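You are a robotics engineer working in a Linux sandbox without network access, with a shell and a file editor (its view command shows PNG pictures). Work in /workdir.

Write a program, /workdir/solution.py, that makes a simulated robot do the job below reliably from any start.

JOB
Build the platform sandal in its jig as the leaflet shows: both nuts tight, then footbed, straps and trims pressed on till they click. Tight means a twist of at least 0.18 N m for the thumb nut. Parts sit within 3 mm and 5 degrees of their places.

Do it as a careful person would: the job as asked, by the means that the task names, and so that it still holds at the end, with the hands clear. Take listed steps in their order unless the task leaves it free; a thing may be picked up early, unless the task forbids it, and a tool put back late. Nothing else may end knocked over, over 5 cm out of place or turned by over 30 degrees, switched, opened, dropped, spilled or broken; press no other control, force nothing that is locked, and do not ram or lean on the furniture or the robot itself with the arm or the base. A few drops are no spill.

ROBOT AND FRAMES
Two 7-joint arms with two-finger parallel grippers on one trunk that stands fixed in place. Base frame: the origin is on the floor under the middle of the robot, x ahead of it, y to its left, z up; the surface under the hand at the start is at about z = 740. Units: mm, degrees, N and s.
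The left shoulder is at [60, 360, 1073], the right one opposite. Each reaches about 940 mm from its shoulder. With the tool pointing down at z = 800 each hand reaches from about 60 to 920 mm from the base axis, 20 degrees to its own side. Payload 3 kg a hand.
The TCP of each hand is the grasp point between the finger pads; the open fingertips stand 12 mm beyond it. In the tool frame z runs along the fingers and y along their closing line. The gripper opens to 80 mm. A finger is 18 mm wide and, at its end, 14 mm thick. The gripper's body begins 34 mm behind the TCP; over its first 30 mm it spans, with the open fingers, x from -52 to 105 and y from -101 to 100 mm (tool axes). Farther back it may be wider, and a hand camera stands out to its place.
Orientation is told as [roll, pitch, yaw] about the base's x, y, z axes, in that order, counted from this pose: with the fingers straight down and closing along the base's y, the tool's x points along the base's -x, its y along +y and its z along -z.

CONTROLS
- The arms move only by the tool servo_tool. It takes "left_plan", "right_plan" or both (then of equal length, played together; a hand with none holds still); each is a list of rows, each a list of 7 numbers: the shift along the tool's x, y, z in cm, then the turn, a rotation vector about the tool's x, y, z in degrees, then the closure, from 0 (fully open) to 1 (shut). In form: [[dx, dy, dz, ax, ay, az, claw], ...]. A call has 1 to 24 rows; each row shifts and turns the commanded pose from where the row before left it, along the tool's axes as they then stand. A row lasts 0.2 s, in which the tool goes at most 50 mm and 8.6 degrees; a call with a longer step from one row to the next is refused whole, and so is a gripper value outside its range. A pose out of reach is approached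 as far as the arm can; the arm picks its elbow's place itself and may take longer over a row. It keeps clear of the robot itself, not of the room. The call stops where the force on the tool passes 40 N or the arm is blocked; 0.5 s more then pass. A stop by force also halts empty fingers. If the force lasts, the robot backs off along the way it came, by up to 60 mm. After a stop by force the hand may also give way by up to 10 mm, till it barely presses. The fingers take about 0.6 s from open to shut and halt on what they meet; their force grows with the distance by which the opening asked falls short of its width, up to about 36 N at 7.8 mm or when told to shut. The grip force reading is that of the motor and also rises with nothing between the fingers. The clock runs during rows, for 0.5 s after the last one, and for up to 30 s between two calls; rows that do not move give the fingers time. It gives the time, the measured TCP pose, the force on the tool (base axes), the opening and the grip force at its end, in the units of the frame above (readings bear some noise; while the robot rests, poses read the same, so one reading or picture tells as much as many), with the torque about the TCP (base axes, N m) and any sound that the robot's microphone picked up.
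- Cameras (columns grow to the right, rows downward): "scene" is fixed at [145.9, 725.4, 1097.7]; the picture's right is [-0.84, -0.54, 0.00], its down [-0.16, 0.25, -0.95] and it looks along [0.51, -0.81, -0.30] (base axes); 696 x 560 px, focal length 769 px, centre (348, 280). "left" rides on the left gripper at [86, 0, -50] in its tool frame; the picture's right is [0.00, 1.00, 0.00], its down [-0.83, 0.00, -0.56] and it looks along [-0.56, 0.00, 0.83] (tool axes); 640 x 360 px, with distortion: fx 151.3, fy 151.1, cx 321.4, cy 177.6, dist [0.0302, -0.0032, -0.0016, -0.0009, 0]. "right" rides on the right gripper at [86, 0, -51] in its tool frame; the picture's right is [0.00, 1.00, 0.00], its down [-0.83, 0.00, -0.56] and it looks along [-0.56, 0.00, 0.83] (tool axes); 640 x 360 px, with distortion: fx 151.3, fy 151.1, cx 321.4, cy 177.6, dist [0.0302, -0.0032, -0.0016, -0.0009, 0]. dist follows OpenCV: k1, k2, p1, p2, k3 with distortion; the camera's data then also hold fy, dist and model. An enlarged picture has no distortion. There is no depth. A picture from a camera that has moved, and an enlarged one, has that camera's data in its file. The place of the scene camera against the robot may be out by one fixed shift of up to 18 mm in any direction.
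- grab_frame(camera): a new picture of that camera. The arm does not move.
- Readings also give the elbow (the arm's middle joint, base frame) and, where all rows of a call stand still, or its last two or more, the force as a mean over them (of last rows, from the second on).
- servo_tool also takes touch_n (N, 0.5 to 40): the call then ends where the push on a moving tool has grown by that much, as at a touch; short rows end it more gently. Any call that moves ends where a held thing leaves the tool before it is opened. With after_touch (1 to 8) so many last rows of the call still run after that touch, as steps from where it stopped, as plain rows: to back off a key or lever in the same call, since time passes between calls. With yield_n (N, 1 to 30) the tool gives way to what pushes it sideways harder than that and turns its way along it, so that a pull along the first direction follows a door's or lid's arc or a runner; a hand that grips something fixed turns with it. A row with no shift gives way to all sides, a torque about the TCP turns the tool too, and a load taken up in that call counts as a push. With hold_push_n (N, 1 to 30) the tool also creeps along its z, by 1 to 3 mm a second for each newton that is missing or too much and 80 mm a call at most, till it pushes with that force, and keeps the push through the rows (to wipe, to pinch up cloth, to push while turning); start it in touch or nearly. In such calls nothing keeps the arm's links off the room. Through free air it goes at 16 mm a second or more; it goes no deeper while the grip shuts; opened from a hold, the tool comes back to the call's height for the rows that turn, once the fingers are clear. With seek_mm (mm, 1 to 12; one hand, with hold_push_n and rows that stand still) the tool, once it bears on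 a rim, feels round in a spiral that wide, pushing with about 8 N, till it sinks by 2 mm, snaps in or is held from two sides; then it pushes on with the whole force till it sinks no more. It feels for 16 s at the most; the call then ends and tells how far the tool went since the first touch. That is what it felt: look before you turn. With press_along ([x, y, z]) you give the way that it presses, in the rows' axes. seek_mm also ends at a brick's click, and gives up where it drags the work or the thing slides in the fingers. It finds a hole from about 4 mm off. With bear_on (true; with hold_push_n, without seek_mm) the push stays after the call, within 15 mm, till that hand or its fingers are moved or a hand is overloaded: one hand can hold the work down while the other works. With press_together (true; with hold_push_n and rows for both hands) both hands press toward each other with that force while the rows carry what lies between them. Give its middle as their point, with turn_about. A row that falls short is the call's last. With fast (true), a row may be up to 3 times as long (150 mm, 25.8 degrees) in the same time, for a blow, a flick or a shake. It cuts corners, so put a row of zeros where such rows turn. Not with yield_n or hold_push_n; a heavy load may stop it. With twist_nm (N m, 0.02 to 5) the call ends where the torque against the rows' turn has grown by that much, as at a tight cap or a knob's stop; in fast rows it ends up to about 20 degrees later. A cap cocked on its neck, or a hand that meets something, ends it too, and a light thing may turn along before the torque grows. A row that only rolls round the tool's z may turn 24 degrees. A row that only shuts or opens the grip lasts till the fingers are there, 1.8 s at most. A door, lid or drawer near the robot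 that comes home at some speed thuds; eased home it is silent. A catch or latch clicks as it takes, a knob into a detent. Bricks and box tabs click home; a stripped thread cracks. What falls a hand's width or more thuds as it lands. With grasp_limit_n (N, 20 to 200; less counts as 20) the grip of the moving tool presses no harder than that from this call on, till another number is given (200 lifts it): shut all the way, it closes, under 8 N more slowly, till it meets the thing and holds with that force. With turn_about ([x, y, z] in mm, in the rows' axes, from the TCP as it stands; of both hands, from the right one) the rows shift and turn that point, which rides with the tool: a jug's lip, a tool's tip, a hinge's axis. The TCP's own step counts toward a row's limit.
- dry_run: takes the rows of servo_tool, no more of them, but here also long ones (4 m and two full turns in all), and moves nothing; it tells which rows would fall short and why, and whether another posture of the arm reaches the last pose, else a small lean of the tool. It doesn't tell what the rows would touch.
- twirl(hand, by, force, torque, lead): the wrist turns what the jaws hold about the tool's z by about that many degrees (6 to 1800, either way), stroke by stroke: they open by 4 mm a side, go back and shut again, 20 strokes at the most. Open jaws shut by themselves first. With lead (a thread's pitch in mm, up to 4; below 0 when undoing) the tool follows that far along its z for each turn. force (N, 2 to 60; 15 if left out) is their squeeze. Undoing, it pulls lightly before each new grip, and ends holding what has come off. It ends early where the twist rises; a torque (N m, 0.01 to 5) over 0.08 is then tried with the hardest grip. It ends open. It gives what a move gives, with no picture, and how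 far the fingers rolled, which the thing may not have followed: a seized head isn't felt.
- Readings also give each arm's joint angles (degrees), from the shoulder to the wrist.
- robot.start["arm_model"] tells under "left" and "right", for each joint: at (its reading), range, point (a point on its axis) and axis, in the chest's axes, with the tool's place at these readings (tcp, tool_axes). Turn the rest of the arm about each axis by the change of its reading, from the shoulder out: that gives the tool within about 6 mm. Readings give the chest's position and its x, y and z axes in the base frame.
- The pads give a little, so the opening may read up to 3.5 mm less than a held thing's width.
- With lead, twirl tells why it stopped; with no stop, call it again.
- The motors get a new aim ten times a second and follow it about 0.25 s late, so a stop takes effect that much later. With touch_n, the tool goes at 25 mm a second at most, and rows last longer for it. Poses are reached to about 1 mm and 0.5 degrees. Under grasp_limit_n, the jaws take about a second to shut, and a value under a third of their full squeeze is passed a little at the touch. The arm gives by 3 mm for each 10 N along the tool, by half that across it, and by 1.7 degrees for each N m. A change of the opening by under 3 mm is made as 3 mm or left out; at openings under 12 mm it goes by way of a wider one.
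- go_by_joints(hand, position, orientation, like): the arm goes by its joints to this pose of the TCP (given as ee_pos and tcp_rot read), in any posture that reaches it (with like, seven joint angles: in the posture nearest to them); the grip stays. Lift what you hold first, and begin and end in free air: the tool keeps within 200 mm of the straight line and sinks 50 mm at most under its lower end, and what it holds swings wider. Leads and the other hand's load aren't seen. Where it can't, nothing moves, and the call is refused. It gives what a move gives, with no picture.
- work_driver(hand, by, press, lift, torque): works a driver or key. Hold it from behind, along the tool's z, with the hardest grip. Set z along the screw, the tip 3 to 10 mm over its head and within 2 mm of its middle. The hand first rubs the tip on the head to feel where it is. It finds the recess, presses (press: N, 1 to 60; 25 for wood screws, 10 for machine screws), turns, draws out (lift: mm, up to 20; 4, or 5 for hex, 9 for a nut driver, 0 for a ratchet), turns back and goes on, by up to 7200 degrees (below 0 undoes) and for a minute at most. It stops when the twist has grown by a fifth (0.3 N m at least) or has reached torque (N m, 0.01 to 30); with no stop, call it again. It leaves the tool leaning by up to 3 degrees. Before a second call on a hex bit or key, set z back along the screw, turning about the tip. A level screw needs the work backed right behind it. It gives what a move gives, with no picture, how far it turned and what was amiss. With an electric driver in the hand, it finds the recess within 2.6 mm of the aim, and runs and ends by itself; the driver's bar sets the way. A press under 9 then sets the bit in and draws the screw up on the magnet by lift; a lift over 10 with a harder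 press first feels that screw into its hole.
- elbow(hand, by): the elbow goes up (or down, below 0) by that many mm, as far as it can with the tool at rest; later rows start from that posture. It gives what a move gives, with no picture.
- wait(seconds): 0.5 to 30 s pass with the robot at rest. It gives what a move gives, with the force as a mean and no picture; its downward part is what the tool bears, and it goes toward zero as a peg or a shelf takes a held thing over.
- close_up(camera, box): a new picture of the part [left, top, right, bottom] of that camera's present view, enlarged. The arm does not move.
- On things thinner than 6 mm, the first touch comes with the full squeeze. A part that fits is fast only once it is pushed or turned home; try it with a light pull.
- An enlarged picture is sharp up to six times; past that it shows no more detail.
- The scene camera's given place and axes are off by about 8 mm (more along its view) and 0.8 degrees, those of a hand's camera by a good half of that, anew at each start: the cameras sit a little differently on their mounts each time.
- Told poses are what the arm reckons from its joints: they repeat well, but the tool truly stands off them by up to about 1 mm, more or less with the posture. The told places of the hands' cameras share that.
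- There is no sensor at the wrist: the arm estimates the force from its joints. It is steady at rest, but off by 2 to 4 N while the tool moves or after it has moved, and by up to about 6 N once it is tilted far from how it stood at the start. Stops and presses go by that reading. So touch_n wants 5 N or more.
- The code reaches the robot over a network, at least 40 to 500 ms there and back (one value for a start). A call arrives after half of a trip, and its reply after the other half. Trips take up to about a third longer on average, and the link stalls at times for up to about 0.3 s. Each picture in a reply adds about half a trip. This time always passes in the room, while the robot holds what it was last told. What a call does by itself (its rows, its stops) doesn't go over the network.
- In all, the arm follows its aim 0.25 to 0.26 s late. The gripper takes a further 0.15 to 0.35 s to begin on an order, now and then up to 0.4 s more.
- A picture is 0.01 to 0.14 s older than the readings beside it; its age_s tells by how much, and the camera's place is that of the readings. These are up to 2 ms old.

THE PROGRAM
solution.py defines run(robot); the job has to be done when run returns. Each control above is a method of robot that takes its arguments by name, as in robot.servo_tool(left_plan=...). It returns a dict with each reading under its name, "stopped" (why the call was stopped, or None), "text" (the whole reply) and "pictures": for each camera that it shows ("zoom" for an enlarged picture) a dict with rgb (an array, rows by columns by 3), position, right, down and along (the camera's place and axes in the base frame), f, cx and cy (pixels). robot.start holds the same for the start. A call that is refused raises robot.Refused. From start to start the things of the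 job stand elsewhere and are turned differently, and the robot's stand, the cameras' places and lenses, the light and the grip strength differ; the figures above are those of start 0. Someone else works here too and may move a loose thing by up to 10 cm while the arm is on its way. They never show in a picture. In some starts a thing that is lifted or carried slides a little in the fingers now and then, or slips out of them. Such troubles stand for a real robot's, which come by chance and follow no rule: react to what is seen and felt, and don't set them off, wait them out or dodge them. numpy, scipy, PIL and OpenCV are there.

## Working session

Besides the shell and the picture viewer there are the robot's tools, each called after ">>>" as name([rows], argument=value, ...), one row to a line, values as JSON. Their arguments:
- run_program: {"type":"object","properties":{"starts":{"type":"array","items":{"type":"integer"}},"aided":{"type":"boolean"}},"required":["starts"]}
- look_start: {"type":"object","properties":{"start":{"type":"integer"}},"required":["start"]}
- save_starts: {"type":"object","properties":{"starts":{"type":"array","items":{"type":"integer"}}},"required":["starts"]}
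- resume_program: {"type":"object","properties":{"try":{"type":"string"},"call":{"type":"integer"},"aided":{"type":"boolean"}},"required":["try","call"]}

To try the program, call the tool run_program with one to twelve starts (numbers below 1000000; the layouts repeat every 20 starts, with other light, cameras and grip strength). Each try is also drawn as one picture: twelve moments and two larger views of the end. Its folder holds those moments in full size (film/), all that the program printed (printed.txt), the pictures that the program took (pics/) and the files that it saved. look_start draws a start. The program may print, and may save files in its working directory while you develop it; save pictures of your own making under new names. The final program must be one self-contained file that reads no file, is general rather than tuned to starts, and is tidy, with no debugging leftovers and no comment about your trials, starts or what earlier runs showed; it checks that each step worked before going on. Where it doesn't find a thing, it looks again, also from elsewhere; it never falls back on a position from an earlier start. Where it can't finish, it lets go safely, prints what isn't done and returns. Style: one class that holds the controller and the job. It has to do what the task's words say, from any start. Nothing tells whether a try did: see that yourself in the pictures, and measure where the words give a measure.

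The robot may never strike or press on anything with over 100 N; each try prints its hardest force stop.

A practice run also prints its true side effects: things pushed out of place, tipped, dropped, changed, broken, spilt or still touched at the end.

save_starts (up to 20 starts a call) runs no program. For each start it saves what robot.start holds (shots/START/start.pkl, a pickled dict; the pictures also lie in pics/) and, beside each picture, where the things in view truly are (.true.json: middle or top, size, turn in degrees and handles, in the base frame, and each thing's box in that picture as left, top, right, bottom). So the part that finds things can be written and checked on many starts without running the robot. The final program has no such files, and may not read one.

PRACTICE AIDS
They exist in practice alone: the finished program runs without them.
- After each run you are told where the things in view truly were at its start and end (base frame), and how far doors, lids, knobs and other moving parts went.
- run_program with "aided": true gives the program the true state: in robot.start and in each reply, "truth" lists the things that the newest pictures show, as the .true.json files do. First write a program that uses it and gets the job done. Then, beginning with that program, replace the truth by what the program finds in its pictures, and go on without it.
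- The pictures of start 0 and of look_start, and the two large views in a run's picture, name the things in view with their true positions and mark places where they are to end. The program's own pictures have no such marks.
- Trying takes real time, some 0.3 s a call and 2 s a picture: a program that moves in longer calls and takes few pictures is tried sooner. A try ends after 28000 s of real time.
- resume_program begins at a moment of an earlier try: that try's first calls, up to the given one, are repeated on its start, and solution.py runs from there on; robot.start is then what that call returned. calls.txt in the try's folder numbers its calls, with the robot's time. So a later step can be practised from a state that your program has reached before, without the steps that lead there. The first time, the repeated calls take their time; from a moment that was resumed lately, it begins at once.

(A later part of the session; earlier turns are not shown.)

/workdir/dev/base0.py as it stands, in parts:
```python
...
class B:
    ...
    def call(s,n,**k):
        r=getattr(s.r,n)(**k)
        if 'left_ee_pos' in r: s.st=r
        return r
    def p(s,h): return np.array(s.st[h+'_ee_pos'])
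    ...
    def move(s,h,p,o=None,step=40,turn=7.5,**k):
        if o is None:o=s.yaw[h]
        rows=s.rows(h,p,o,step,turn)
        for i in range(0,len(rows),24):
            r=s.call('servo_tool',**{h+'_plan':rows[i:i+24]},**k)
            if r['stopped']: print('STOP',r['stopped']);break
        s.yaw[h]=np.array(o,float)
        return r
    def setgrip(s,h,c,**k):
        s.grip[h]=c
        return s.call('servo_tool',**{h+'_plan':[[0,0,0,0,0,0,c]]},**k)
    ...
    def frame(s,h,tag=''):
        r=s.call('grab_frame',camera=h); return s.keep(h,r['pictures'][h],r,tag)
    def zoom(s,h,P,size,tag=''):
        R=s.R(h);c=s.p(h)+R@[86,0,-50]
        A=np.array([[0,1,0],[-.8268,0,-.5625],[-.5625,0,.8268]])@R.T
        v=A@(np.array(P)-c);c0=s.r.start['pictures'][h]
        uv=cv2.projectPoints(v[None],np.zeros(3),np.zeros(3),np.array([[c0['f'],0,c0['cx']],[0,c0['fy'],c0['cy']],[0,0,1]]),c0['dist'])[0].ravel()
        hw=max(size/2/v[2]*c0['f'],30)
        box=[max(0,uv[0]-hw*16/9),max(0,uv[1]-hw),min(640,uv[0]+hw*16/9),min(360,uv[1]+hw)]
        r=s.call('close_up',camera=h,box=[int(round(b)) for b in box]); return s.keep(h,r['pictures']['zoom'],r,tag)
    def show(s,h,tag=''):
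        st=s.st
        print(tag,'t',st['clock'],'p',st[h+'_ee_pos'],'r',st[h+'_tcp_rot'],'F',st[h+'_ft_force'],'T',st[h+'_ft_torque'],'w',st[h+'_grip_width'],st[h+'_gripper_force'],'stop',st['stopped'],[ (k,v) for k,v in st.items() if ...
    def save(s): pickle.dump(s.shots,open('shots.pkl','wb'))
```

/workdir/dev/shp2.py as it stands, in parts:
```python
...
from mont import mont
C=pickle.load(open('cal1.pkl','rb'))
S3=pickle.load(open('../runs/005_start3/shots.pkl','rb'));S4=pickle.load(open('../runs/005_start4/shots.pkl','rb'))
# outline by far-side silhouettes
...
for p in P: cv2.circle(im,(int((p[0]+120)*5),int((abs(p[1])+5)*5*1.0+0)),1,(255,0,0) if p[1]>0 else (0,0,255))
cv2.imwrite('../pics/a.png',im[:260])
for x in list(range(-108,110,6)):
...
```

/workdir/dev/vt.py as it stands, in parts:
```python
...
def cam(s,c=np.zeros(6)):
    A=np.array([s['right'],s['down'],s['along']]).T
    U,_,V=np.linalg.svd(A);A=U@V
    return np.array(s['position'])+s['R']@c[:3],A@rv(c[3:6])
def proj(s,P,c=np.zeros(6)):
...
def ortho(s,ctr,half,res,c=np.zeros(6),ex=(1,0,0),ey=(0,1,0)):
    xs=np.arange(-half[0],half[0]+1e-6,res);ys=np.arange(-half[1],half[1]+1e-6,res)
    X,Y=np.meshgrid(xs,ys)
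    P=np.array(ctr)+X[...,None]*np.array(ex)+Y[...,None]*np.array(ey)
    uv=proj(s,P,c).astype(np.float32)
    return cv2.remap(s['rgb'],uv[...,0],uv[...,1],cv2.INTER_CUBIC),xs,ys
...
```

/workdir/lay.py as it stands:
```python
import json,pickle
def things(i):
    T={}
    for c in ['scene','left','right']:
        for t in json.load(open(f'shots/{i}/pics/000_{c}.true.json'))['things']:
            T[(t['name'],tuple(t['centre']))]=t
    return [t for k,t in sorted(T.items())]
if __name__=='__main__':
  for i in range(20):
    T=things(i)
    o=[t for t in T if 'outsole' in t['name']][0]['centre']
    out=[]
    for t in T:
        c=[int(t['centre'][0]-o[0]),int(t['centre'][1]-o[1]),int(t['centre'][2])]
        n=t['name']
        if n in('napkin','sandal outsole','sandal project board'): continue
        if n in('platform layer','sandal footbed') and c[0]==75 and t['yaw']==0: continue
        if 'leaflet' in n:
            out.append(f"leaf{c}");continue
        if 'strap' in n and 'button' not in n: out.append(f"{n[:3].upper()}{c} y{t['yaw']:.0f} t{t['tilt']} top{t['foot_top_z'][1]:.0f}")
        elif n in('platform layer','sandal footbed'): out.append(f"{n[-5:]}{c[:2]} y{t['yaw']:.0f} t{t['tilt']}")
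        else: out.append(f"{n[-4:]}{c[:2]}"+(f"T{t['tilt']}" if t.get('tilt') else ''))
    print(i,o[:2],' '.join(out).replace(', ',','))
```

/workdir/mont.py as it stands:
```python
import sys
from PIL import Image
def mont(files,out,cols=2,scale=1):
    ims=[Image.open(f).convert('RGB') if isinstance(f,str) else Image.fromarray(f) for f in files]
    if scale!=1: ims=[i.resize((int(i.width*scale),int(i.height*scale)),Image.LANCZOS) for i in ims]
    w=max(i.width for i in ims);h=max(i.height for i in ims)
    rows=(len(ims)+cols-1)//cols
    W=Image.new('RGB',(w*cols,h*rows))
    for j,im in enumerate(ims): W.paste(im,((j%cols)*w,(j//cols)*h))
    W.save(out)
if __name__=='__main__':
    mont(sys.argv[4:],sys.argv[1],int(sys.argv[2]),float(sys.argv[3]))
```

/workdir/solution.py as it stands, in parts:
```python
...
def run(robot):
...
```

View /workdir/pics/a.png

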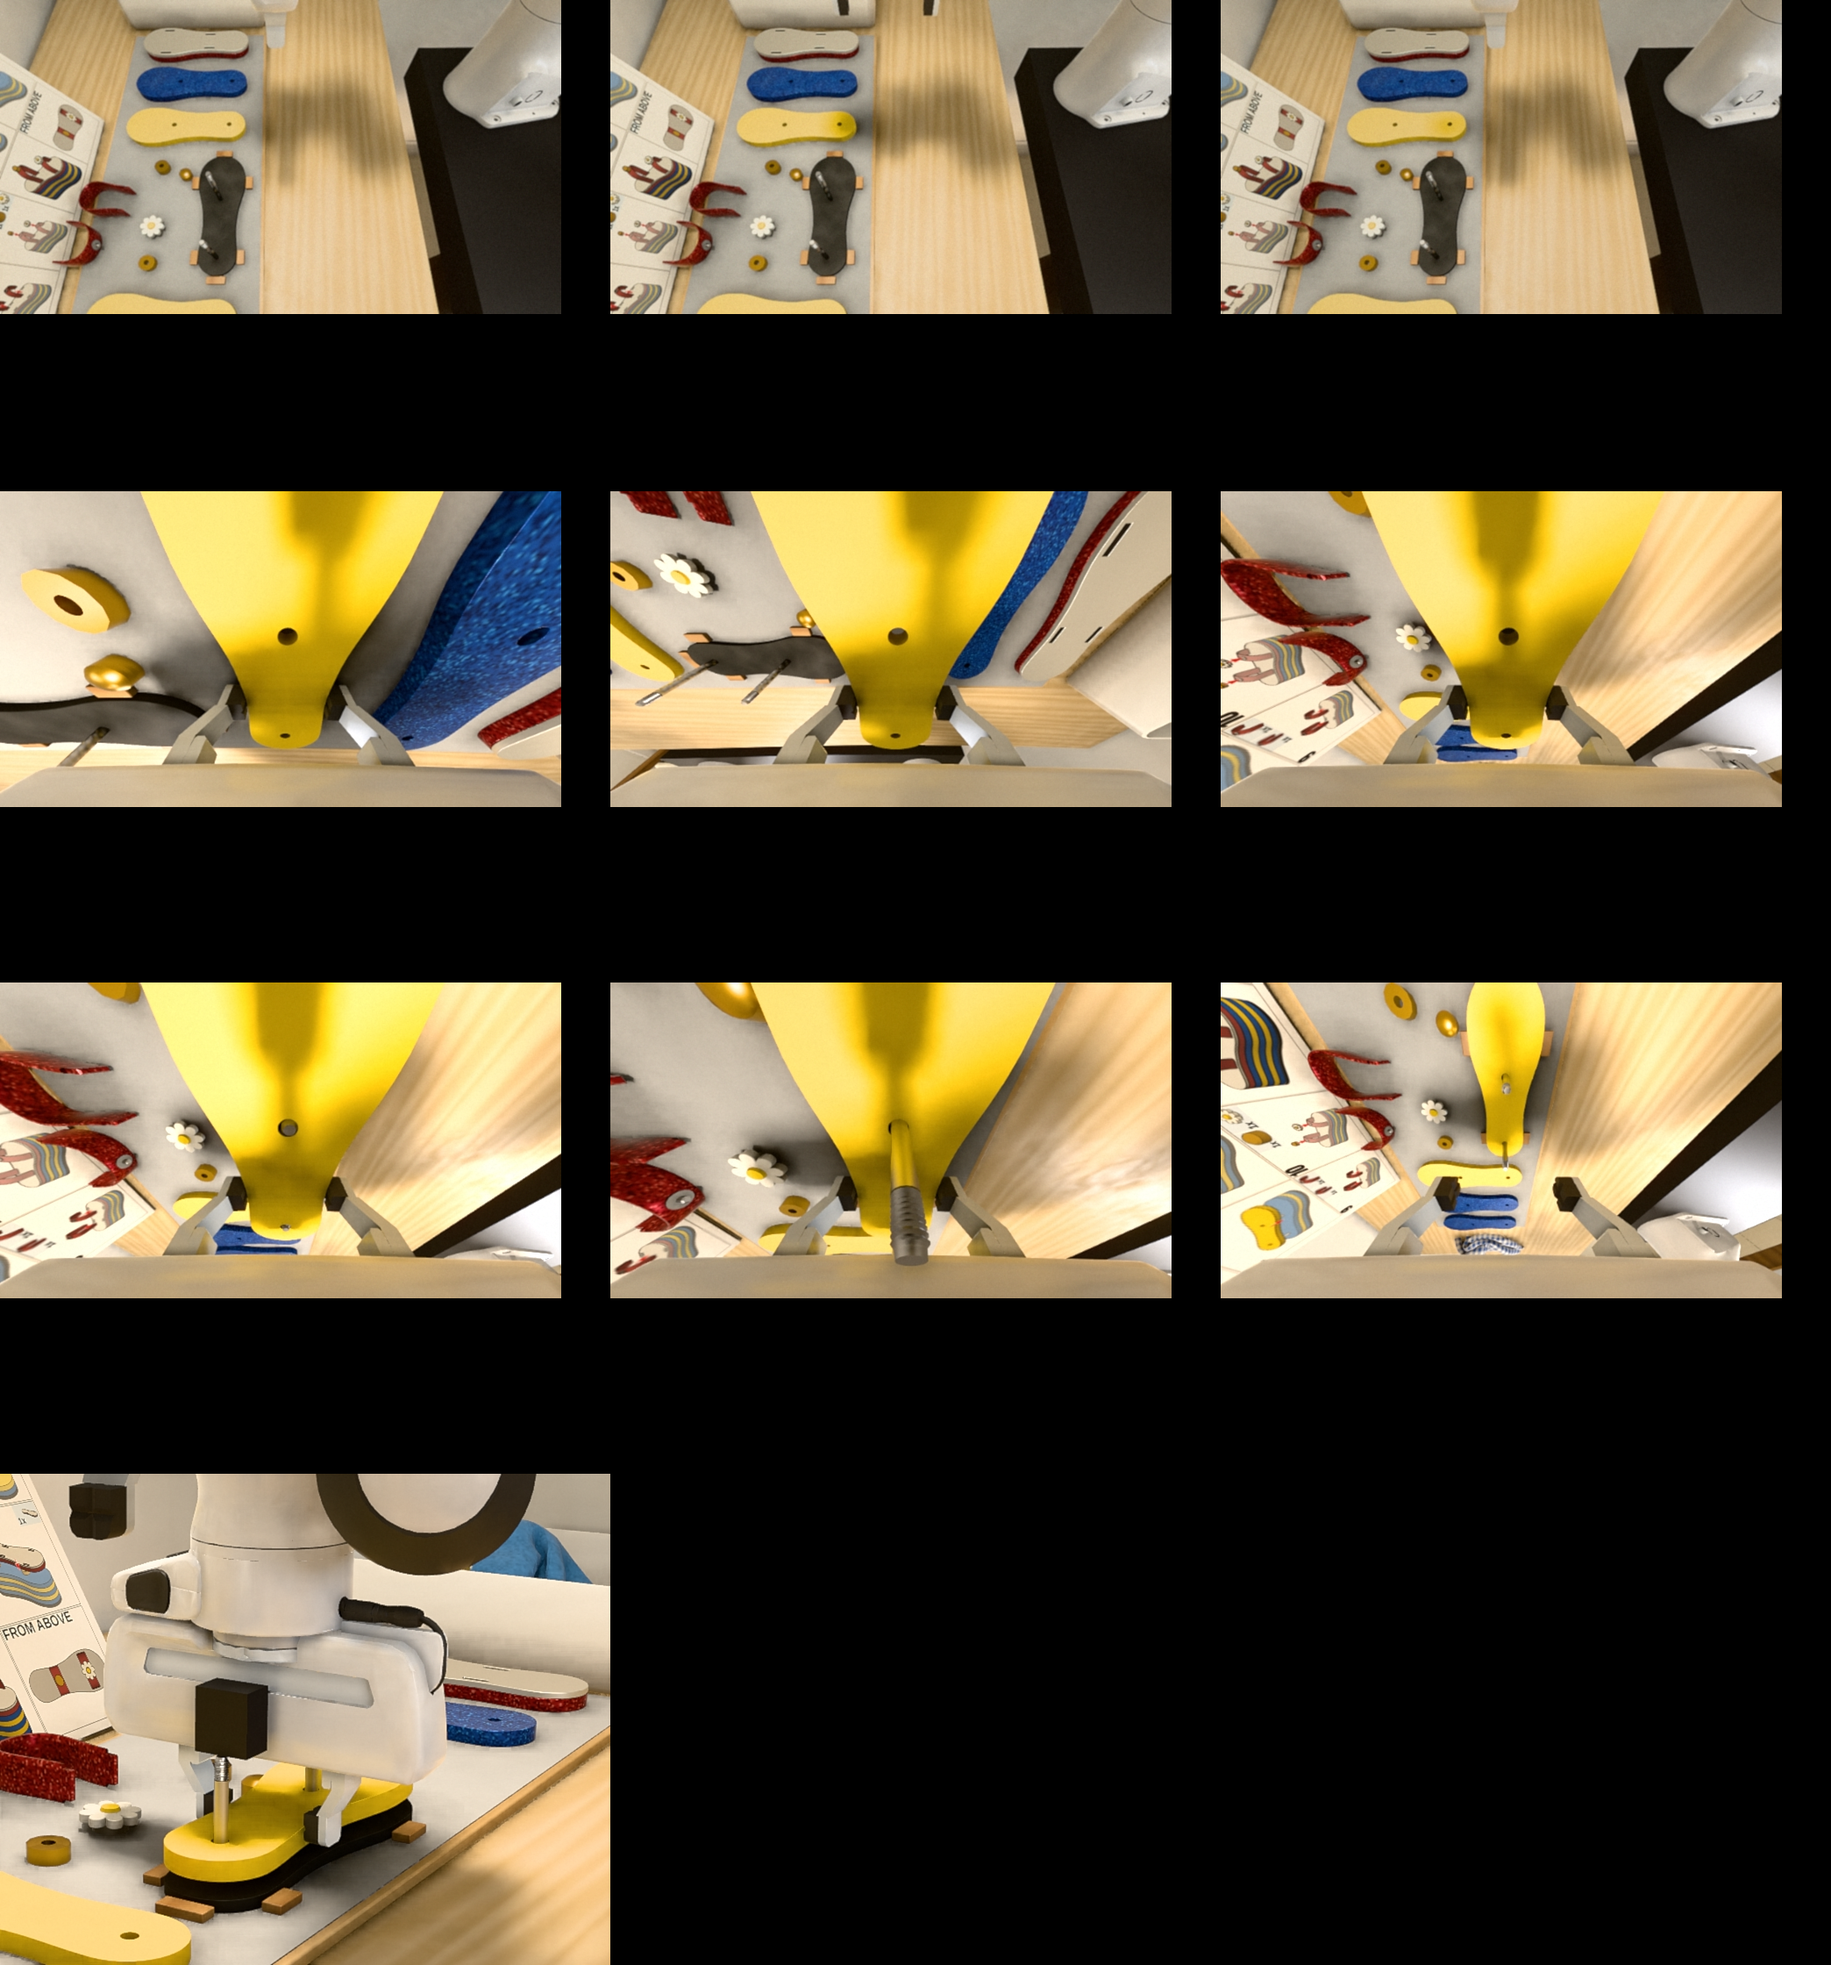

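```bash
cd /workdir/dev; cat > shp3.py <<'E'
from vt import *
import sys; sys.path.append('..')
from mont import mont
C=pickle.load(open('cal1.pkl','rb'))
S3=pickle.load(open('../runs/005_start3/shots.pkl','rb'));S4=pickle.load(open('../runs/005_start4/shots.pkl','rb'))
def grid(im,xs,ys):
    im=im.copy()
    for i,x in enumerate(xs):
        if abs(x/10-round(x/10))<1e-4: im[:,i]=(im[:,i]*0.5+[0,100,100]).astype(np.uint8); cv2.putText(im,'%d'%round(x),(i+2,12),0,.4,(0,0,255))
    for i,x in enumerate(ys):
        if abs(x/10-round(x/10))<1e-4: im[i]=(im[i]*0.5+[0,100,100]).astype(np.uint8); cv2.putText(im,'%d'%round(x),(2,i-2),0,.4,(0,0,255))
    return im
ims=[]
for S,run,ids,ctr,yaw in((S3,'005_start3',(42,40),(756,13),162),(S4,'005_start4',(37,43),(770,-151),-96)):
    c=C[run,'right'];a=np.radians(yaw)
    for i in ids:
        ey=np.array([np.cos(a),np.sin(a),0]);ex=np.array([ey[1],-ey[0],0])
        if run.endswith('3'): ex,ey=ey,-ex
        ims.append(grid(*ortho(S[i],(*ctr,775.5),(50,50),0.125,c,ex,ey)))
mont(ims,'../pics/a.png',2)
E
python3 shp3.py
```

```text
(no output)
```

View /workdir/pics/a.png

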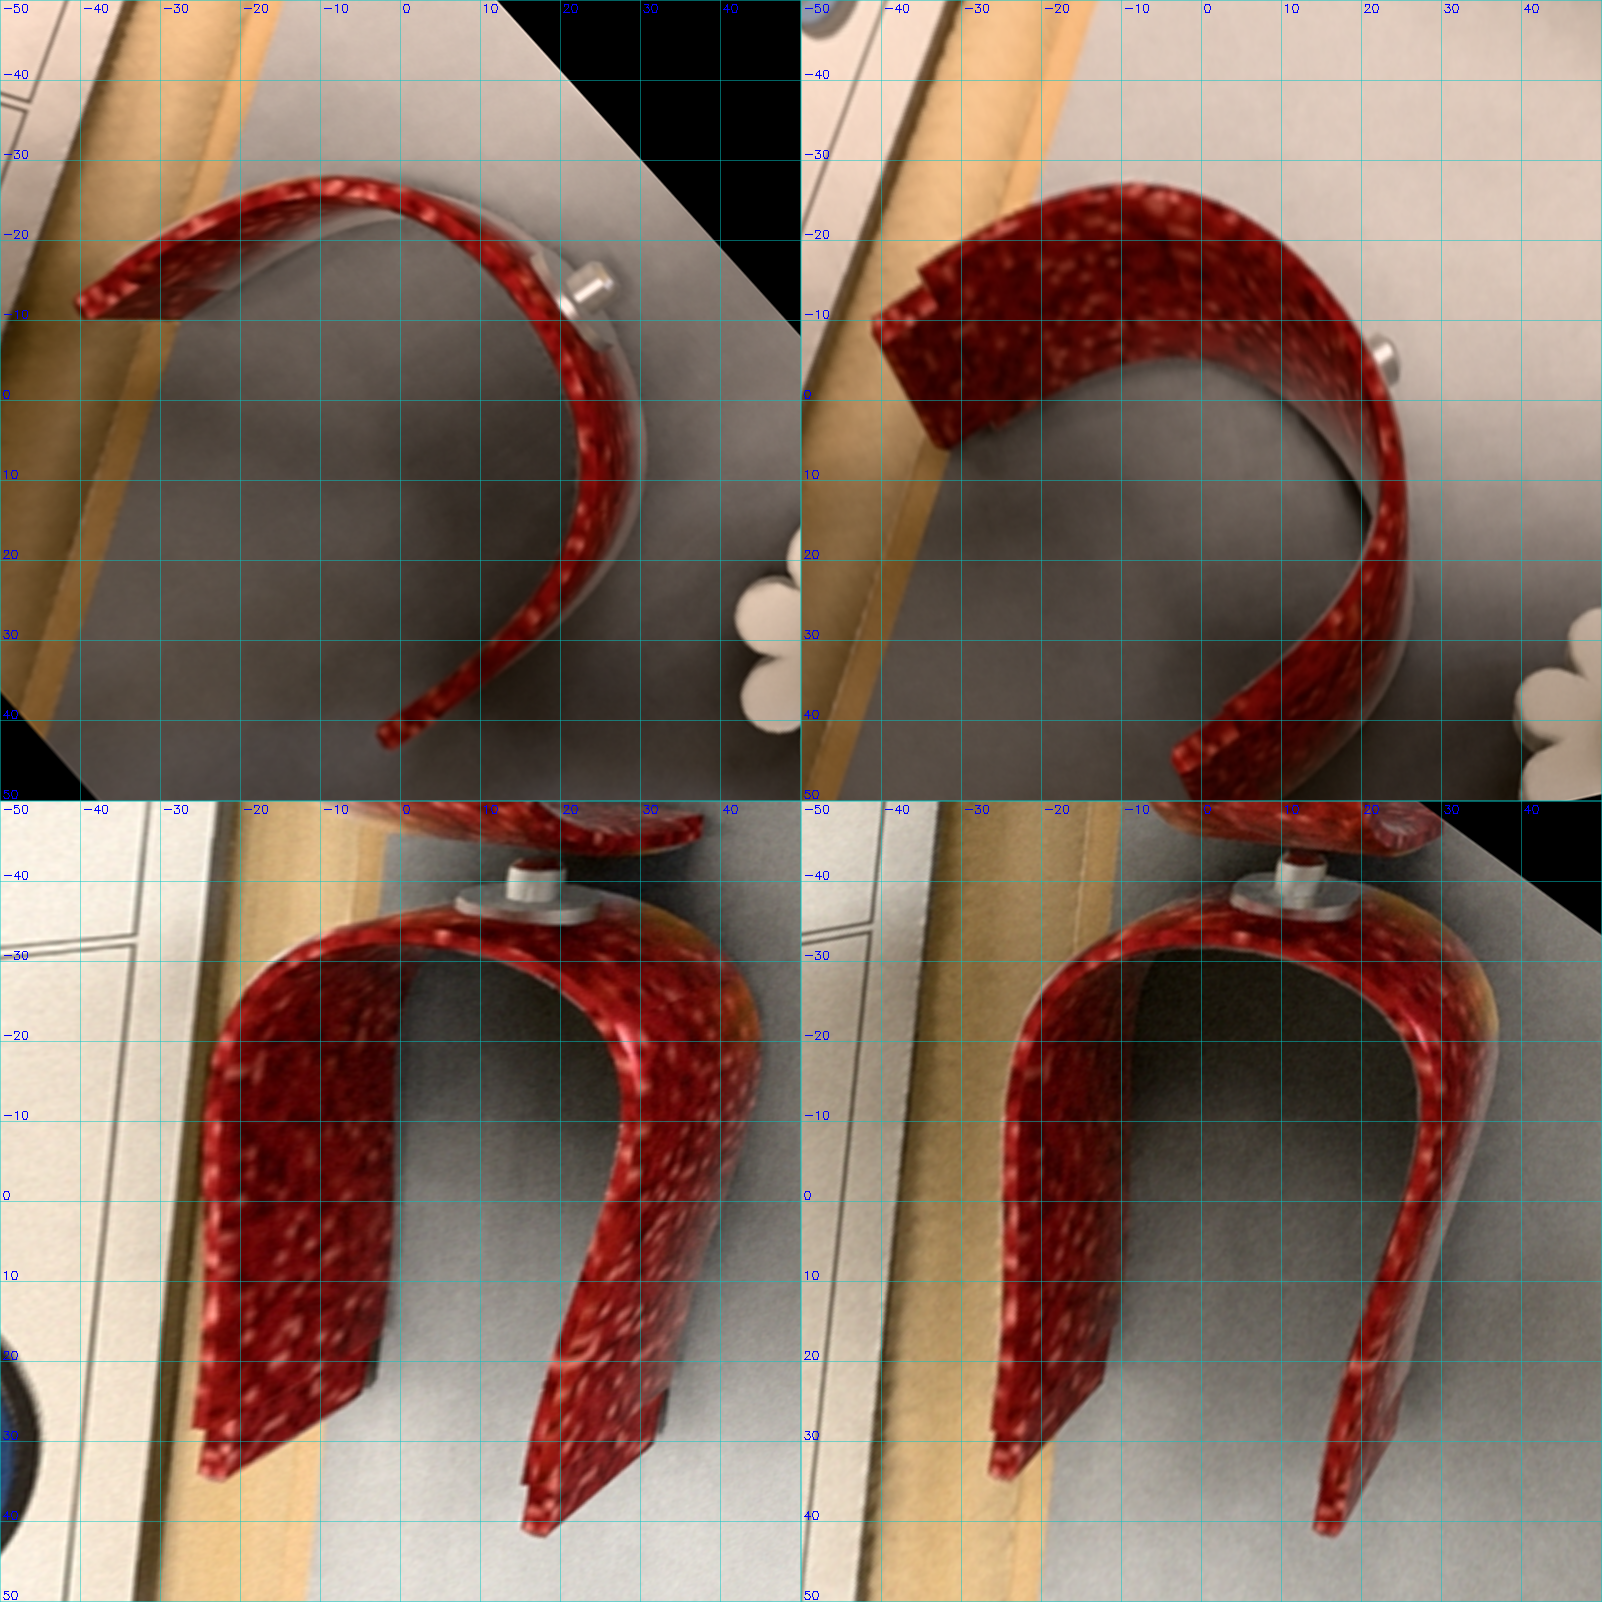

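```bash
cd /workdir/dev; cat > env.py <<'E'
from vt import *
import sys,os; sys.path.append('..');os.chdir('..')
from mont import mont
from lay import things
def projd(s,P):
    A=np.array([s['right'],s['down'],s['along']]).T;v=(P-s['position'])@A
    x=v[...,0]/v[...,2];y=v[...,1]/v[...,2];r2=x*x+y*y
    if 'dist' in s:
        k1,k2,p1,p2,_=s['dist'];k=1+k1*r2+k2*r2*r2
        x,y=x*k+2*p1*x*y+p2*(r2+2*x*x),y*k+p1*(r2+2*y*y)+2*p2*x*y
    uv=np.stack([s['cx']+s['f']*x,s['cy']+s.get('fy',s['f'])*y],-1);uv[(v[...,2]<0)|(r2>7)]=-5
    return uv
ims=[]
for i in (0,2,5,8,9,13,14,15,17,19):
    st=pickle.load(open(f'shots/{i}/start.pkl','rb'));o=[t for t in things(i) if 'outsole' in t['name']][0]['centre']
    Y,X=np.meshgrid(np.arange(650,-800,-1.5),np.arange(330,-160,-1.5))
    P=np.stack([X+o[0],Y+o[1],X*0+756],-1)
    a=[cv2.remap(st['pictures'][h]['rgb'],*projd(st['pictures'][h],P).astype(np.float32).transpose(2,0,1),cv2.INTER_CUBIC) for h in('left','right')]
    im=np.where((Y>150)[...,None],a[0],a[1]).copy()
    for y in(-500,-400,400,500): im[:,int((650-y)/1.5)]=[0,255,0]
    im[int((330-250)/1.5)]=[0,255,0]
    cv2.putText(im,str(i),(5,25),0,1,(255,0,0),2);ims.append(im)
mont(ims,'pics/a.png',2)
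E
python3 env.py
```

```text
(no output)
```

View /workdir/pics/a.png

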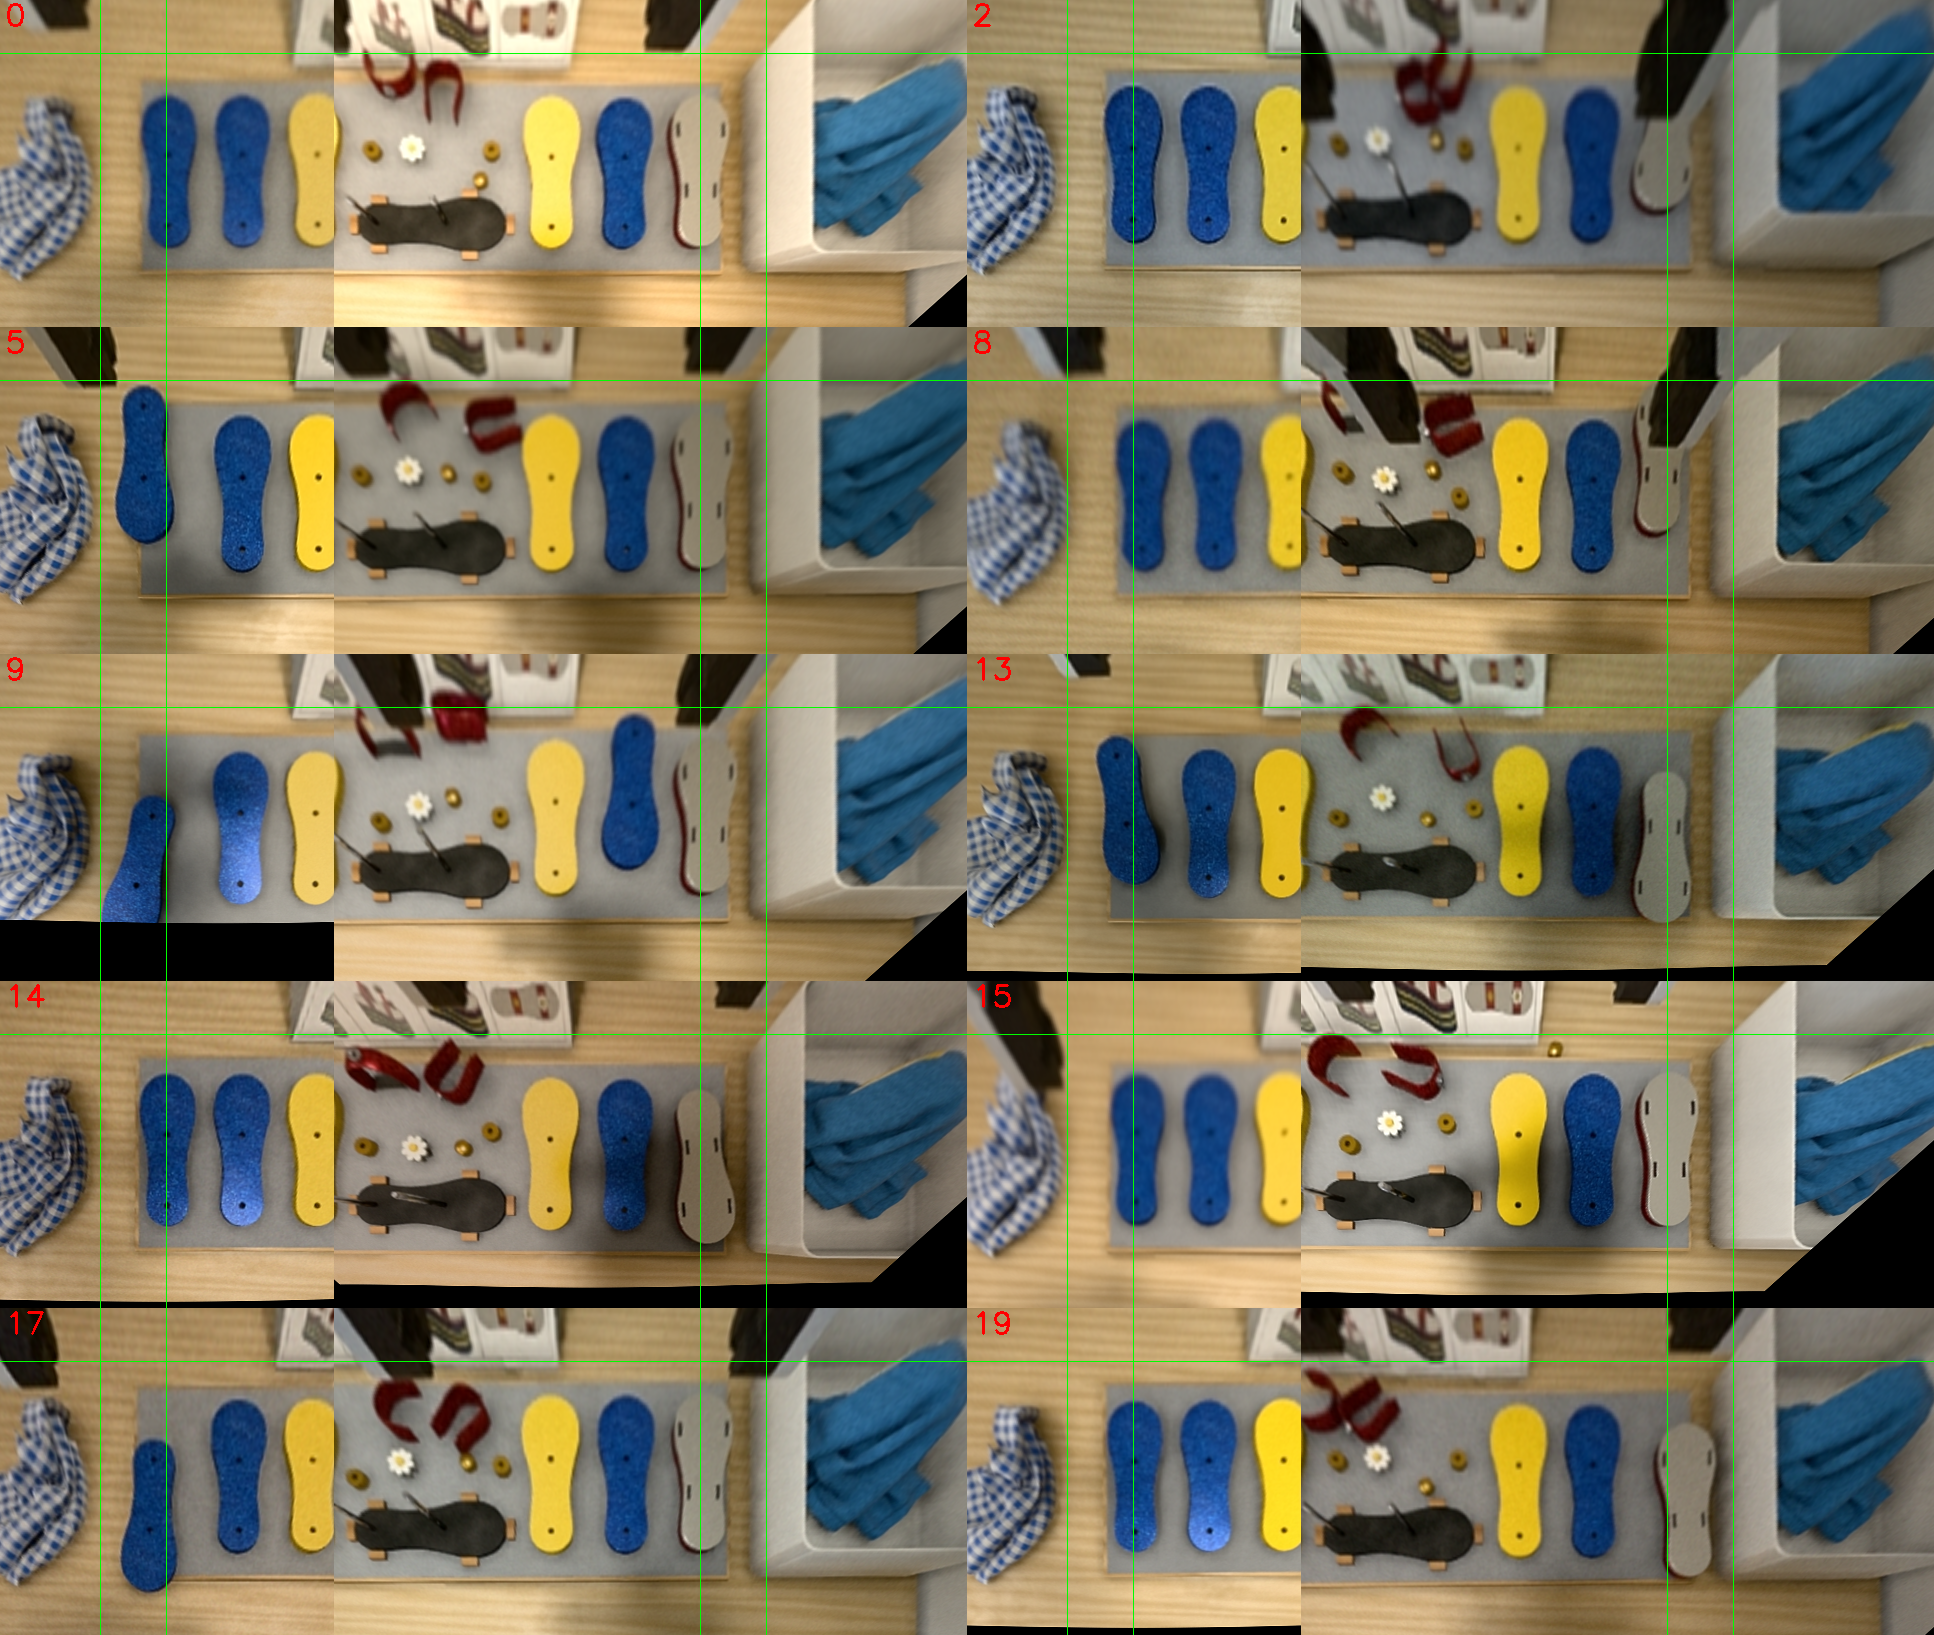

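```bash
cd /workdir; cat >> dev/base0.py <<'E'
    def truth(s):
        r=s.call('grab_frame',camera='scene');T={}
        for t in r['truth']: T.setdefault(t['name'],[]).append(t)
        return T
    def snap(s,P,size):
        c=s.r.start['pictures']['scene'] if 'scene' in s.r.start['pictures'] else s.call('grab_frame',camera='scene')['pictures']['scene']
        v=np.array([c['right'],c['down'],c['along']])@(np.array(P)-c['position']);u=c['cx']+c['f']*v[0]/v[2];w=c['cy']+c['f']*v[1]/v[2];k=size/2/v[2]*c['f']
        r=s.call('close_up',camera='scene',box=[int(u-k*1.24),int(w-k),int(u+k*1.24),int(w+k)])
        s.shots.append(dict(r['pictures']['zoom'],tag='scene'))
    def init(s):
        s.r.start['pictures']={c:s.call('grab_frame',camera=c)['pictures'][c] for c in('scene','left','right')}
        for h in s.grip: s.grip[h]=0 if s.st[h+'_gripper_force']<3 else 1
E
sed -i "s/if r\['stopped'\]: print('STOP',r\['stopped'\]);break/if r['stopped']: break/; s/'stop',st\['stopped'\],/'stop',(st['stopped'] or '')[:75],/" dev/base0.py
cat dev/base0.py - > solution.py <<'E'
def run(robot):
    b=B(robot);t0=time.time()
    T={}
    for t in robot.start['truth']: T.setdefault(t['name'],[]).append(t)
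    o=np.array(T['sandal outsole'][0]['centre']);o[2]=0
    try:
        for k,y in enumerate((-290,-180,290,180,400)):
            h='right' if y<0 else 'left';sg=np.sign(y);g=-22 if y<0 else -38
            b.move(h,b.p(h)*[1,1,0]+[0,0,950])
            L=o+[75+g,y,0];yaw=180 if y<0 else 0
            b.grip[h]=0.08
            b.move(h,L+[0,0,880],[yaw,0,0])
            if k==0:
                b.zoom(h,L+[0,0,762],170,'cal');b.frame(h,'tray')
            b.move(h,L+[0,0,763.5],step=20);b.setgrip(h,1);b.show(h,'grip')
            b.move(h,L+[0,0,860])
            P=o+[0,-g,0]
            b.move(h,P+[0,0,860],[-90*sg,0,0])
            b.move(h,P+[0,0,846]);b.show(h,'above')
            r=b.move(h,P+[0,0,768+12*k],step=5,touch_n=20);b.show(h,'down')
            b.setgrip(h,0.1)
            b.move(h,P+[0,0,900])
            if k in(1,4): b.move(h,[480,330*sg,950],[0,0,0])
            print([t['centre'] for t in b.truth()['platform layer']])
        for h,sg,sx in(('right',-1,22),('left',1,-82)):
            N=[t for t in T['thumb nut'] if (t['centre'][1]-o[1])*sg>0][0];L=np.array([*N['centre'][:2],0])
            b.grip[h]=0.45
            b.move(h,L+[0,0,860],[0,0,0]);b.move(h,L+[0,0,763],step=20);b.setgrip(h,1);b.show(h,'grip')
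            b.move(h,L+[0,0,860]);b.zoom(h,b.p(h),50,'nut')
            P=o+[0,-sx,0]
            b.move(h,P+[0,0,850]);b.zoom(h,b.p(h)-[0,0,15],50,'nut')
            b.move(h,P+[0,0,830],step=2,touch_n=5);b.show(h,'touch');b.zoom(h,b.p(h)-[0,0,15],50,'nut')
            for i in range(3):
                r=b.call('twirl',hand=h,by=1800,force=15,torque=0.25,lead=1.25);b.show(h,'twirl');print([l for l in r['text'].split('\n') if not l.startswith(('left_','right_','chest'))])
                b.zoom(h,b.p(h)-[0,0,15],50,'nut')
                print([t['centre'] for t in b.truth()['thumb nut']])
                if b.p(h)[2]<832.5 or r['stopped']: break
            b.yaw[h][0]=b.st[h+'_tcp_rot'][2];b.grip[h]=0.45
            b.move(h,P+[0,0,900]);b.move(h,[480,330*sg,950],[0,0,0])
    finally:
        b.save();print(time.time()-t0)
E
```

```text
(no output)
```

>>> run_program(starts=[10], aided=true)

```text
start 10: the program ran to its end; ended at 452 s after 99 calls; force stops 0; side effects: none; picture: runs/007_start10/film.png
truly, at the start (base frame, mm): platform layer middle [655.0, 260.0, 756.0], turned 0.0 degrees; platform layer middle [655.0, -210.0, 756.0], turned 0.0 degrees; platform layer middle [655.0, -320.0, 756.0], turned 0.0 degrees; platform layer middle [655.0, 150.0, 756.0], turned 0.0 degrees; platform layer middle [655.0, 370.0, 756.0], turned 0.0 degrees; thumb nut middle [697.0, 66.0, 755.0], turned 99.0 degrees; thumb nut middle [676.0, -117.0, 755.0], turned 0.0 degrees; sandal footbed middle [655.0, -430.0, 758.0], turned 0.0 degrees; toe strap middle [763.0, 28.0, 778.0], turned 0.0 degrees; instep strap middle [782.0, -74.0, 763.0], turned -7.0 degrees; daisy trim middle [690.0, -2.0, 758.0], turned 90.0 degrees; strap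 button middle [690.0, -58.0, 757.0], turned 90.0 degrees; napkin middle [640.0, 561.0, 756.0], its own corners [[776.0, 560.0, 741.0], [677.0, 520.0, 742.0], [550.0, 622.0, 741.0], [656.0, 683.0, 741.0]], 31% lying open; sandal outsole middle [580.0, -30.0, 789.0], turned -90.0 degrees; sandal project board middle [655.0, -30.0, 748.0], turned -90.0 degrees
truly, at the end (base frame, mm): platform layer middle [580.0, -30.0, 788.0], turned -90.0 degrees; platform layer middle [580.0, -30.0, 776.0], turned -90.0 degrees; platform layer middle [579.0, -28.0, 764.0], turned -90.0 degrees; platform layer middle [580.0, -30.0, 800.0], turned -90.0 degrees; platform layer middle [580.0, -29.0, 812.0], turned -91.0 degrees; thumb nut middle [580.0, 53.0, 823.0], turned 85.0 degrees; thumb nut middle [579.0, -51.0, 823.0], turned -11.0 degrees; sandal footbed middle [655.0, -430.0, 758.0], turned 0.0 degrees; toe strap middle [763.0, 28.0, 778.0], turned 0.0 degrees; instep strap middle [782.0, -74.0, 763.0], turned -15.0 degrees; daisy trim middle [690.0, -2.0, 758.0], turned 90.0 degrees; strap button middle [690.0, -58.0, 757.0], turned 90.0 degrees; napkin middle [640.0, 561.0, 756.0], its own corners [[776.0, 560.0, 741.0], [677.0, 520.0, 742.0], [550.0, 622.0, 741.0], [656.0, 683.0, 741.0]], 31% lying open; sandal outsole middle [580.0, -29.0, 789.0], turned -90.0 degrees; sandal project board middle [655.0, -30.0, 748.0], turned -90.0 degrees; laundry tub middle [670.0, -642.0, 785.0], turned 0.0 degrees
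.0, -31.0, 800.0], [580.0, -30.0, 812.0]]
grip t 110.3 p [677.1, -117.0, 766.8] r [0.4, 1.1, -0.2] F [-0.4, 1.2, 8.4] T [-0.18, 0.86, 0.13] w 24.8 32.0 stop  []
touch t 115.3 p [581.2, -52.4, 842.0] r [0.2, 0.0, 0.1] F [-0.3, -0.8, -0.6] T [0.07, -0.12, 0.1] w 24.8 31.9 stop stopped in row 7 (right hand): the force on the tool changed by as much as  []
twirl t 177.9 p [580.0, -53.2, 839.5] r [0.3, 0.0, -100.3] F [0.6, 1.3, 0.2] T [-0.12, 0.09, 0.05] w 39.0 0.1 stop  [('fingers rolled', 1000.0), ('strokes', 7)]
['clock: 177.9', 'fingers rolled: 1000.0', 'strokes: 7']
[[697.0, 66.0, 755.0], [580.0, -52.0, 827.0]]
twirl t 240.4 p [580.0, -52.4, 837.0] r [0.6, 0.1, -101.1] F [-1.4, 0.3, -0.5] T [-0.04, -0.15, 0.04] w 39.0 0.2 stop  [('fingers rolled', 900.0), ('strokes', 6)]
['clock: 240.4', 'fingers rolled: 900.0', 'strokes: 6']
[[697.0, 66.0, 755.0], [580.0, -53.0, 824.0]]
twirl t 276.9 p [579.8, -52.6, 836.8] r [-0.1, -0.3, 9.2] F [-0.5, 0.1, 0.9] T [0.05, 0.16, 0.19] w 39.5 0.2 stop the twist at the wrist rose to the torque asked for [('fingers rolled', 300.0), ('strokes', 4)]
['clock: 276.9', 'fingers rolled: 300.0', 'strokes: 4', 'stopped: the twist at the wrist rose to the torque asked for']
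[[697.0, 66.0, 755.0], [580.0, -53.0, 823.0]]
grip t 286.7 p [696.8, 65.6, 767.2] r [-0.3, 1.2, -0.1] F [-1.1, 1.3, 11.4] T [-0.2, 0.96, 0.0] w 24.5 31.3 stop  []
touch t 291.8 p [580.3, 51.9, 842.5] r [-0.1, 0.4, 0.0] F [0.9, 0.0, -0.3] T [-0.11, 0.28, 0.26] w 24.5 32.5 stop stopped in row 6 (left hand): the force on the tool changed by as much as w []
twirl t 357.7 p [579.4, 53.5, 838.3] r [-0.5, -0.1, 99.5] F [-0.9, -0.1, -0.8] T [-0.26, 0.05, -0.01] w 38.5 0.0 stop  [('fingers rolled', 1160.0), ('strokes', 7)]
['clock: 357.7', 'fingers rolled: 1160.0', 'strokes: 7']
[[579.0, 53.0, 826.0], [579.0, -51.0, 823.0]]
twirl t 419.7 p [579.6, 52.8, 835.4] r [-0.4, 0.3, 109.0] F [-0.6, 0.0, -0.7] T [-0.19, -0.05, -0.12] w 37.5 0.1 stop  [('fingers rolled', 890.0), ('strokes', 6)]
['clock: 419.7', 'fingers rolled: 890.0', 'strokes: 6']
[[579.0, 53.0, 823.0], [579.0, -51.0, 823.0]]
twirl t 445.6 p [579.7, 52.8, 835.2] r [0.6, 0.2, -164.2] F [-1.1, -0.1, -0.3] T [-0.11, -0.06, 0.17] w 36.5 0.1 stop the twist at the wrist rose to the torque asked for [('fingers rolled', 150.0), ('strokes', 3)]
['clock: 445.6', 'fingers rolled: 150.0', 'strokes: 3', 'stopped: the twist at the wrist rose to the torque asked for']
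[[580.0, 53.0, 823.0], [579.0, -51.0, 823.0]]
803.6607630252838
```

```bash
cd /workdir; d=$(ls -d runs/* | tail -1); cut -c1-700 $d/printed.txt | head -30; tail -3 $d/calls.txt; cat > last.py <<'E'
import pickle,glob,sys
from mont import mont
d=sys.argv[1];S=pickle.load(open(d+'/shots.pkl','rb'))
import cv2
ims=[s['rgb'] if s['rgb'].shape[0]<400 else cv2.resize(s['rgb'],(447,360),interpolation=cv2.INTER_AREA) for s in S]
sel=eval('ims['+sys.argv[2]+']') if len(sys.argv)>2 else ims
mont(sel,'pics/a.png',4 if len(sel)>6 else 3,0.75 if len(sel)>6 else 0.9)
E
python3 last.py $d
```

```text
grip t 11.1 p [633.3, -320.6, 763.7] r [-0.1, 0.3, 179.8] F [-0.2, 0.5, 0.5] T [-0.03, -0.09, 0.03] w 56.5 32.2 stop  []
above t 16.4 p [580.2, -8.1, 845.9] r [-0.1, 0.2, 89.7] F [0.0, 1.3, -1.0] T [-0.11, 0.07, 0.17] w 56.5 32.3 stop  []
down t 20.3 p [579.5, -7.4, 771.4] r [-0.1, 0.2, 89.7] F [-3.2, 0.6, 7.6] T [-0.33, 0.31, 0.21] w 56.5 31.6 stop  []
[[655.0, 260.0, 756.0], [655.0, -210.0, 756.0], [579.0, -29.0, 764.0], [655.0, 150.0, 756.0], [655.0, 370.0, 756.0]]
grip t 31.5 p [632.7, -210.4, 762.9] r [0.0, -0.1, 179.8] F [-0.2, 0.9, 0.4] T [0.02, 0.09, 0.11] w 56.5 32.1 stop  []
above t 36.9 p [580.1, -7.0, 847.1] r [-0.1, -0.3, 89.9] F [-0.8, 1.0, 0.0] T [-0.09, -0.06, 0.14] w 56.5 31.3 stop  []
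down t 40.3 p [579.5, -8.2, 782.9] r [0.1, 0.4, 89.9] F [-2.0, 0.5, 6.7] T [-0.11, 0.0, 0.13] w 56.5 32.2 stop  []
[[655.0, 260.0, 756.0], [580.0, -31.0, 776.0], [579.0, -29.0, 764.0], [655.0, 150.0, 756.0], [655.0, 370.0, 756.0]]
grip t 52.8 p [617.2, 260.2, 763.3] r [0.0, 0.0, 0.0] F [0.9, 1.4, 0.8] T [-0.29, 0.05, 0.08] w 56.2 32.1 stop  []
above t 58.0 p [579.7, 7.7, 846.4] r [-0.1, -0.2, -90.3] F [-0.2, -1.7, 0.2] T [0.13, 0.0, 0.14] w 56.2 31.6 stop  []
down t 60.9 p [580.3, 7.3, 795.6] r [-0.1, -0.1, -89.9] F [0.2, 1.1, 6.1] T [-0.07, 0.17, 0.19] w 56.2 32.0 stop  []
[[580.0, -31.0, 788.0], [580.0, -31.0, 776.0], [579.0, -29.0, 764.0], [655.0, 150.0, 756.0], [655.0, 370.0, 756.0]]
grip t 72.1 p [617.4, 149.7, 763.9] r [0.3, -0.2, -0.2] F [-1.1, -0.2, 0.0] T [-0.15, -0.04, 0.01] w 56.2 31.5 stop  []
above t 77.5 p [580.6, 8.2, 846.1] r [0.4, -0.1, -90.1] F [-0.6, 0.3, -0.9] T [-0.12, -0.05, 0.22] w 56.2 32.2 stop  []
down t 79.9 p [580.4, 7.2, 807.7] r [0.2, 0.1, -90.1] F [-1.7, 1.9, 8.3] T [-0.17, -0.15, 0.1] w 56.2 32.6 stop  []
[[581.0, -31.0, 788.0], [580.0, -31.0, 776.0], [579.0, -29.0, 764.0], [581.0, -30.0, 800.0], [655.0, 370.0, 756.0]]
grip t 91.0 p [617.0, 370.4, 763.5] r [0.2, 0.0, -0.1] F [-0.4, -0.2, 0.3] T [-0.08, 0.06, 0.03] w 56.2 31.8 stop  []
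above t 96.2 p [579.8, 8.3, 846.4] r [0.1, 0.1, -89.9] F [-0.7, -0.3, 1.0] T [-0.31, -0.04, 0.18] w 56.2 31.5 stop  []
down t 98.2 p [580.5, 8.1, 819.4] r [0.1, -0.1, -90.3] F [-1.4, 0.9, 6.9] T [0.05, -0.17, 0.15] w 56.2 31.9 stop  []
[[581.0, -31.0, 788.0], [580.0, -31.0, 776.0], [579.0, -29.0, 764.0], [581.0, -31.0, 800.0], [580.0, -30.0, 812.0]]
grip t 110.3 p [677.1, -117.0, 766.8] r [0.4, 1.1, -0.2] F [-0.4, 1.2, 8.4] T [-0.18, 0.86, 0.13] w 24.8 32.0 stop  []
touch t 115.3 p [581.2, -52.4, 842.0] r [0.2, 0.0, 0.1] F [-0.3, -0.8, -0.6] T [0.07, -0.12, 0.1] w 24.8 31.9 stop stopped in row 7 (right hand): the force on the tool changed by as much as  []
twirl t 177.9 p [580.0, -53.2, 839.5] r [0.3, 0.0, -100.3] F [0.6, 1.3, 0.2] T [-0.12, 0.09, 0.05] w 39.0 0.1 stop  [('fingers rolled', 1000.0), ('strokes', 7)]
['clock: 177.9', 'fingers rolled: 1000.0', 'strokes: 7']
[[697.0, 66.0, 755.0], [580.0, -52.0, 827.0]]
twirl t 240.4 p [580.0, -52.4, 837.0] r [0.6, 0.1, -101.1] F [-1.4, 0.3, -0.5] T [-0.04, -0.15, 0.04] w 39.0 0.2 stop  [('fingers rolled', 900.0), ('strokes', 6)]
['clock: 240.4', 'fingers rolled: 900.0', 'strokes: 6']
[[697.0, 66.0, 755.0], [580.0, -53.0, 824.0]]
twirl t 276.9 p [579.8, -52.6, 836.8] r [-0.1, -0.3, 9.2] F [-0.5, 0.1, 0.9] T [0.05, 0.16, 0.19] w 39.5 0.2 stop the twist at the wrist rose to the torque asked for [('fingers rolled', 300.0), ('strokes', 4)]
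['clock: 276.9', 'fingers rolled: 300.0', 'strokes: 4', 'stopped: the twist at the wrist rose to the torque asked for']
97 446.0 s grab_frame
98 447.2 s servo_tool
99 452.3 s servo_tool
```

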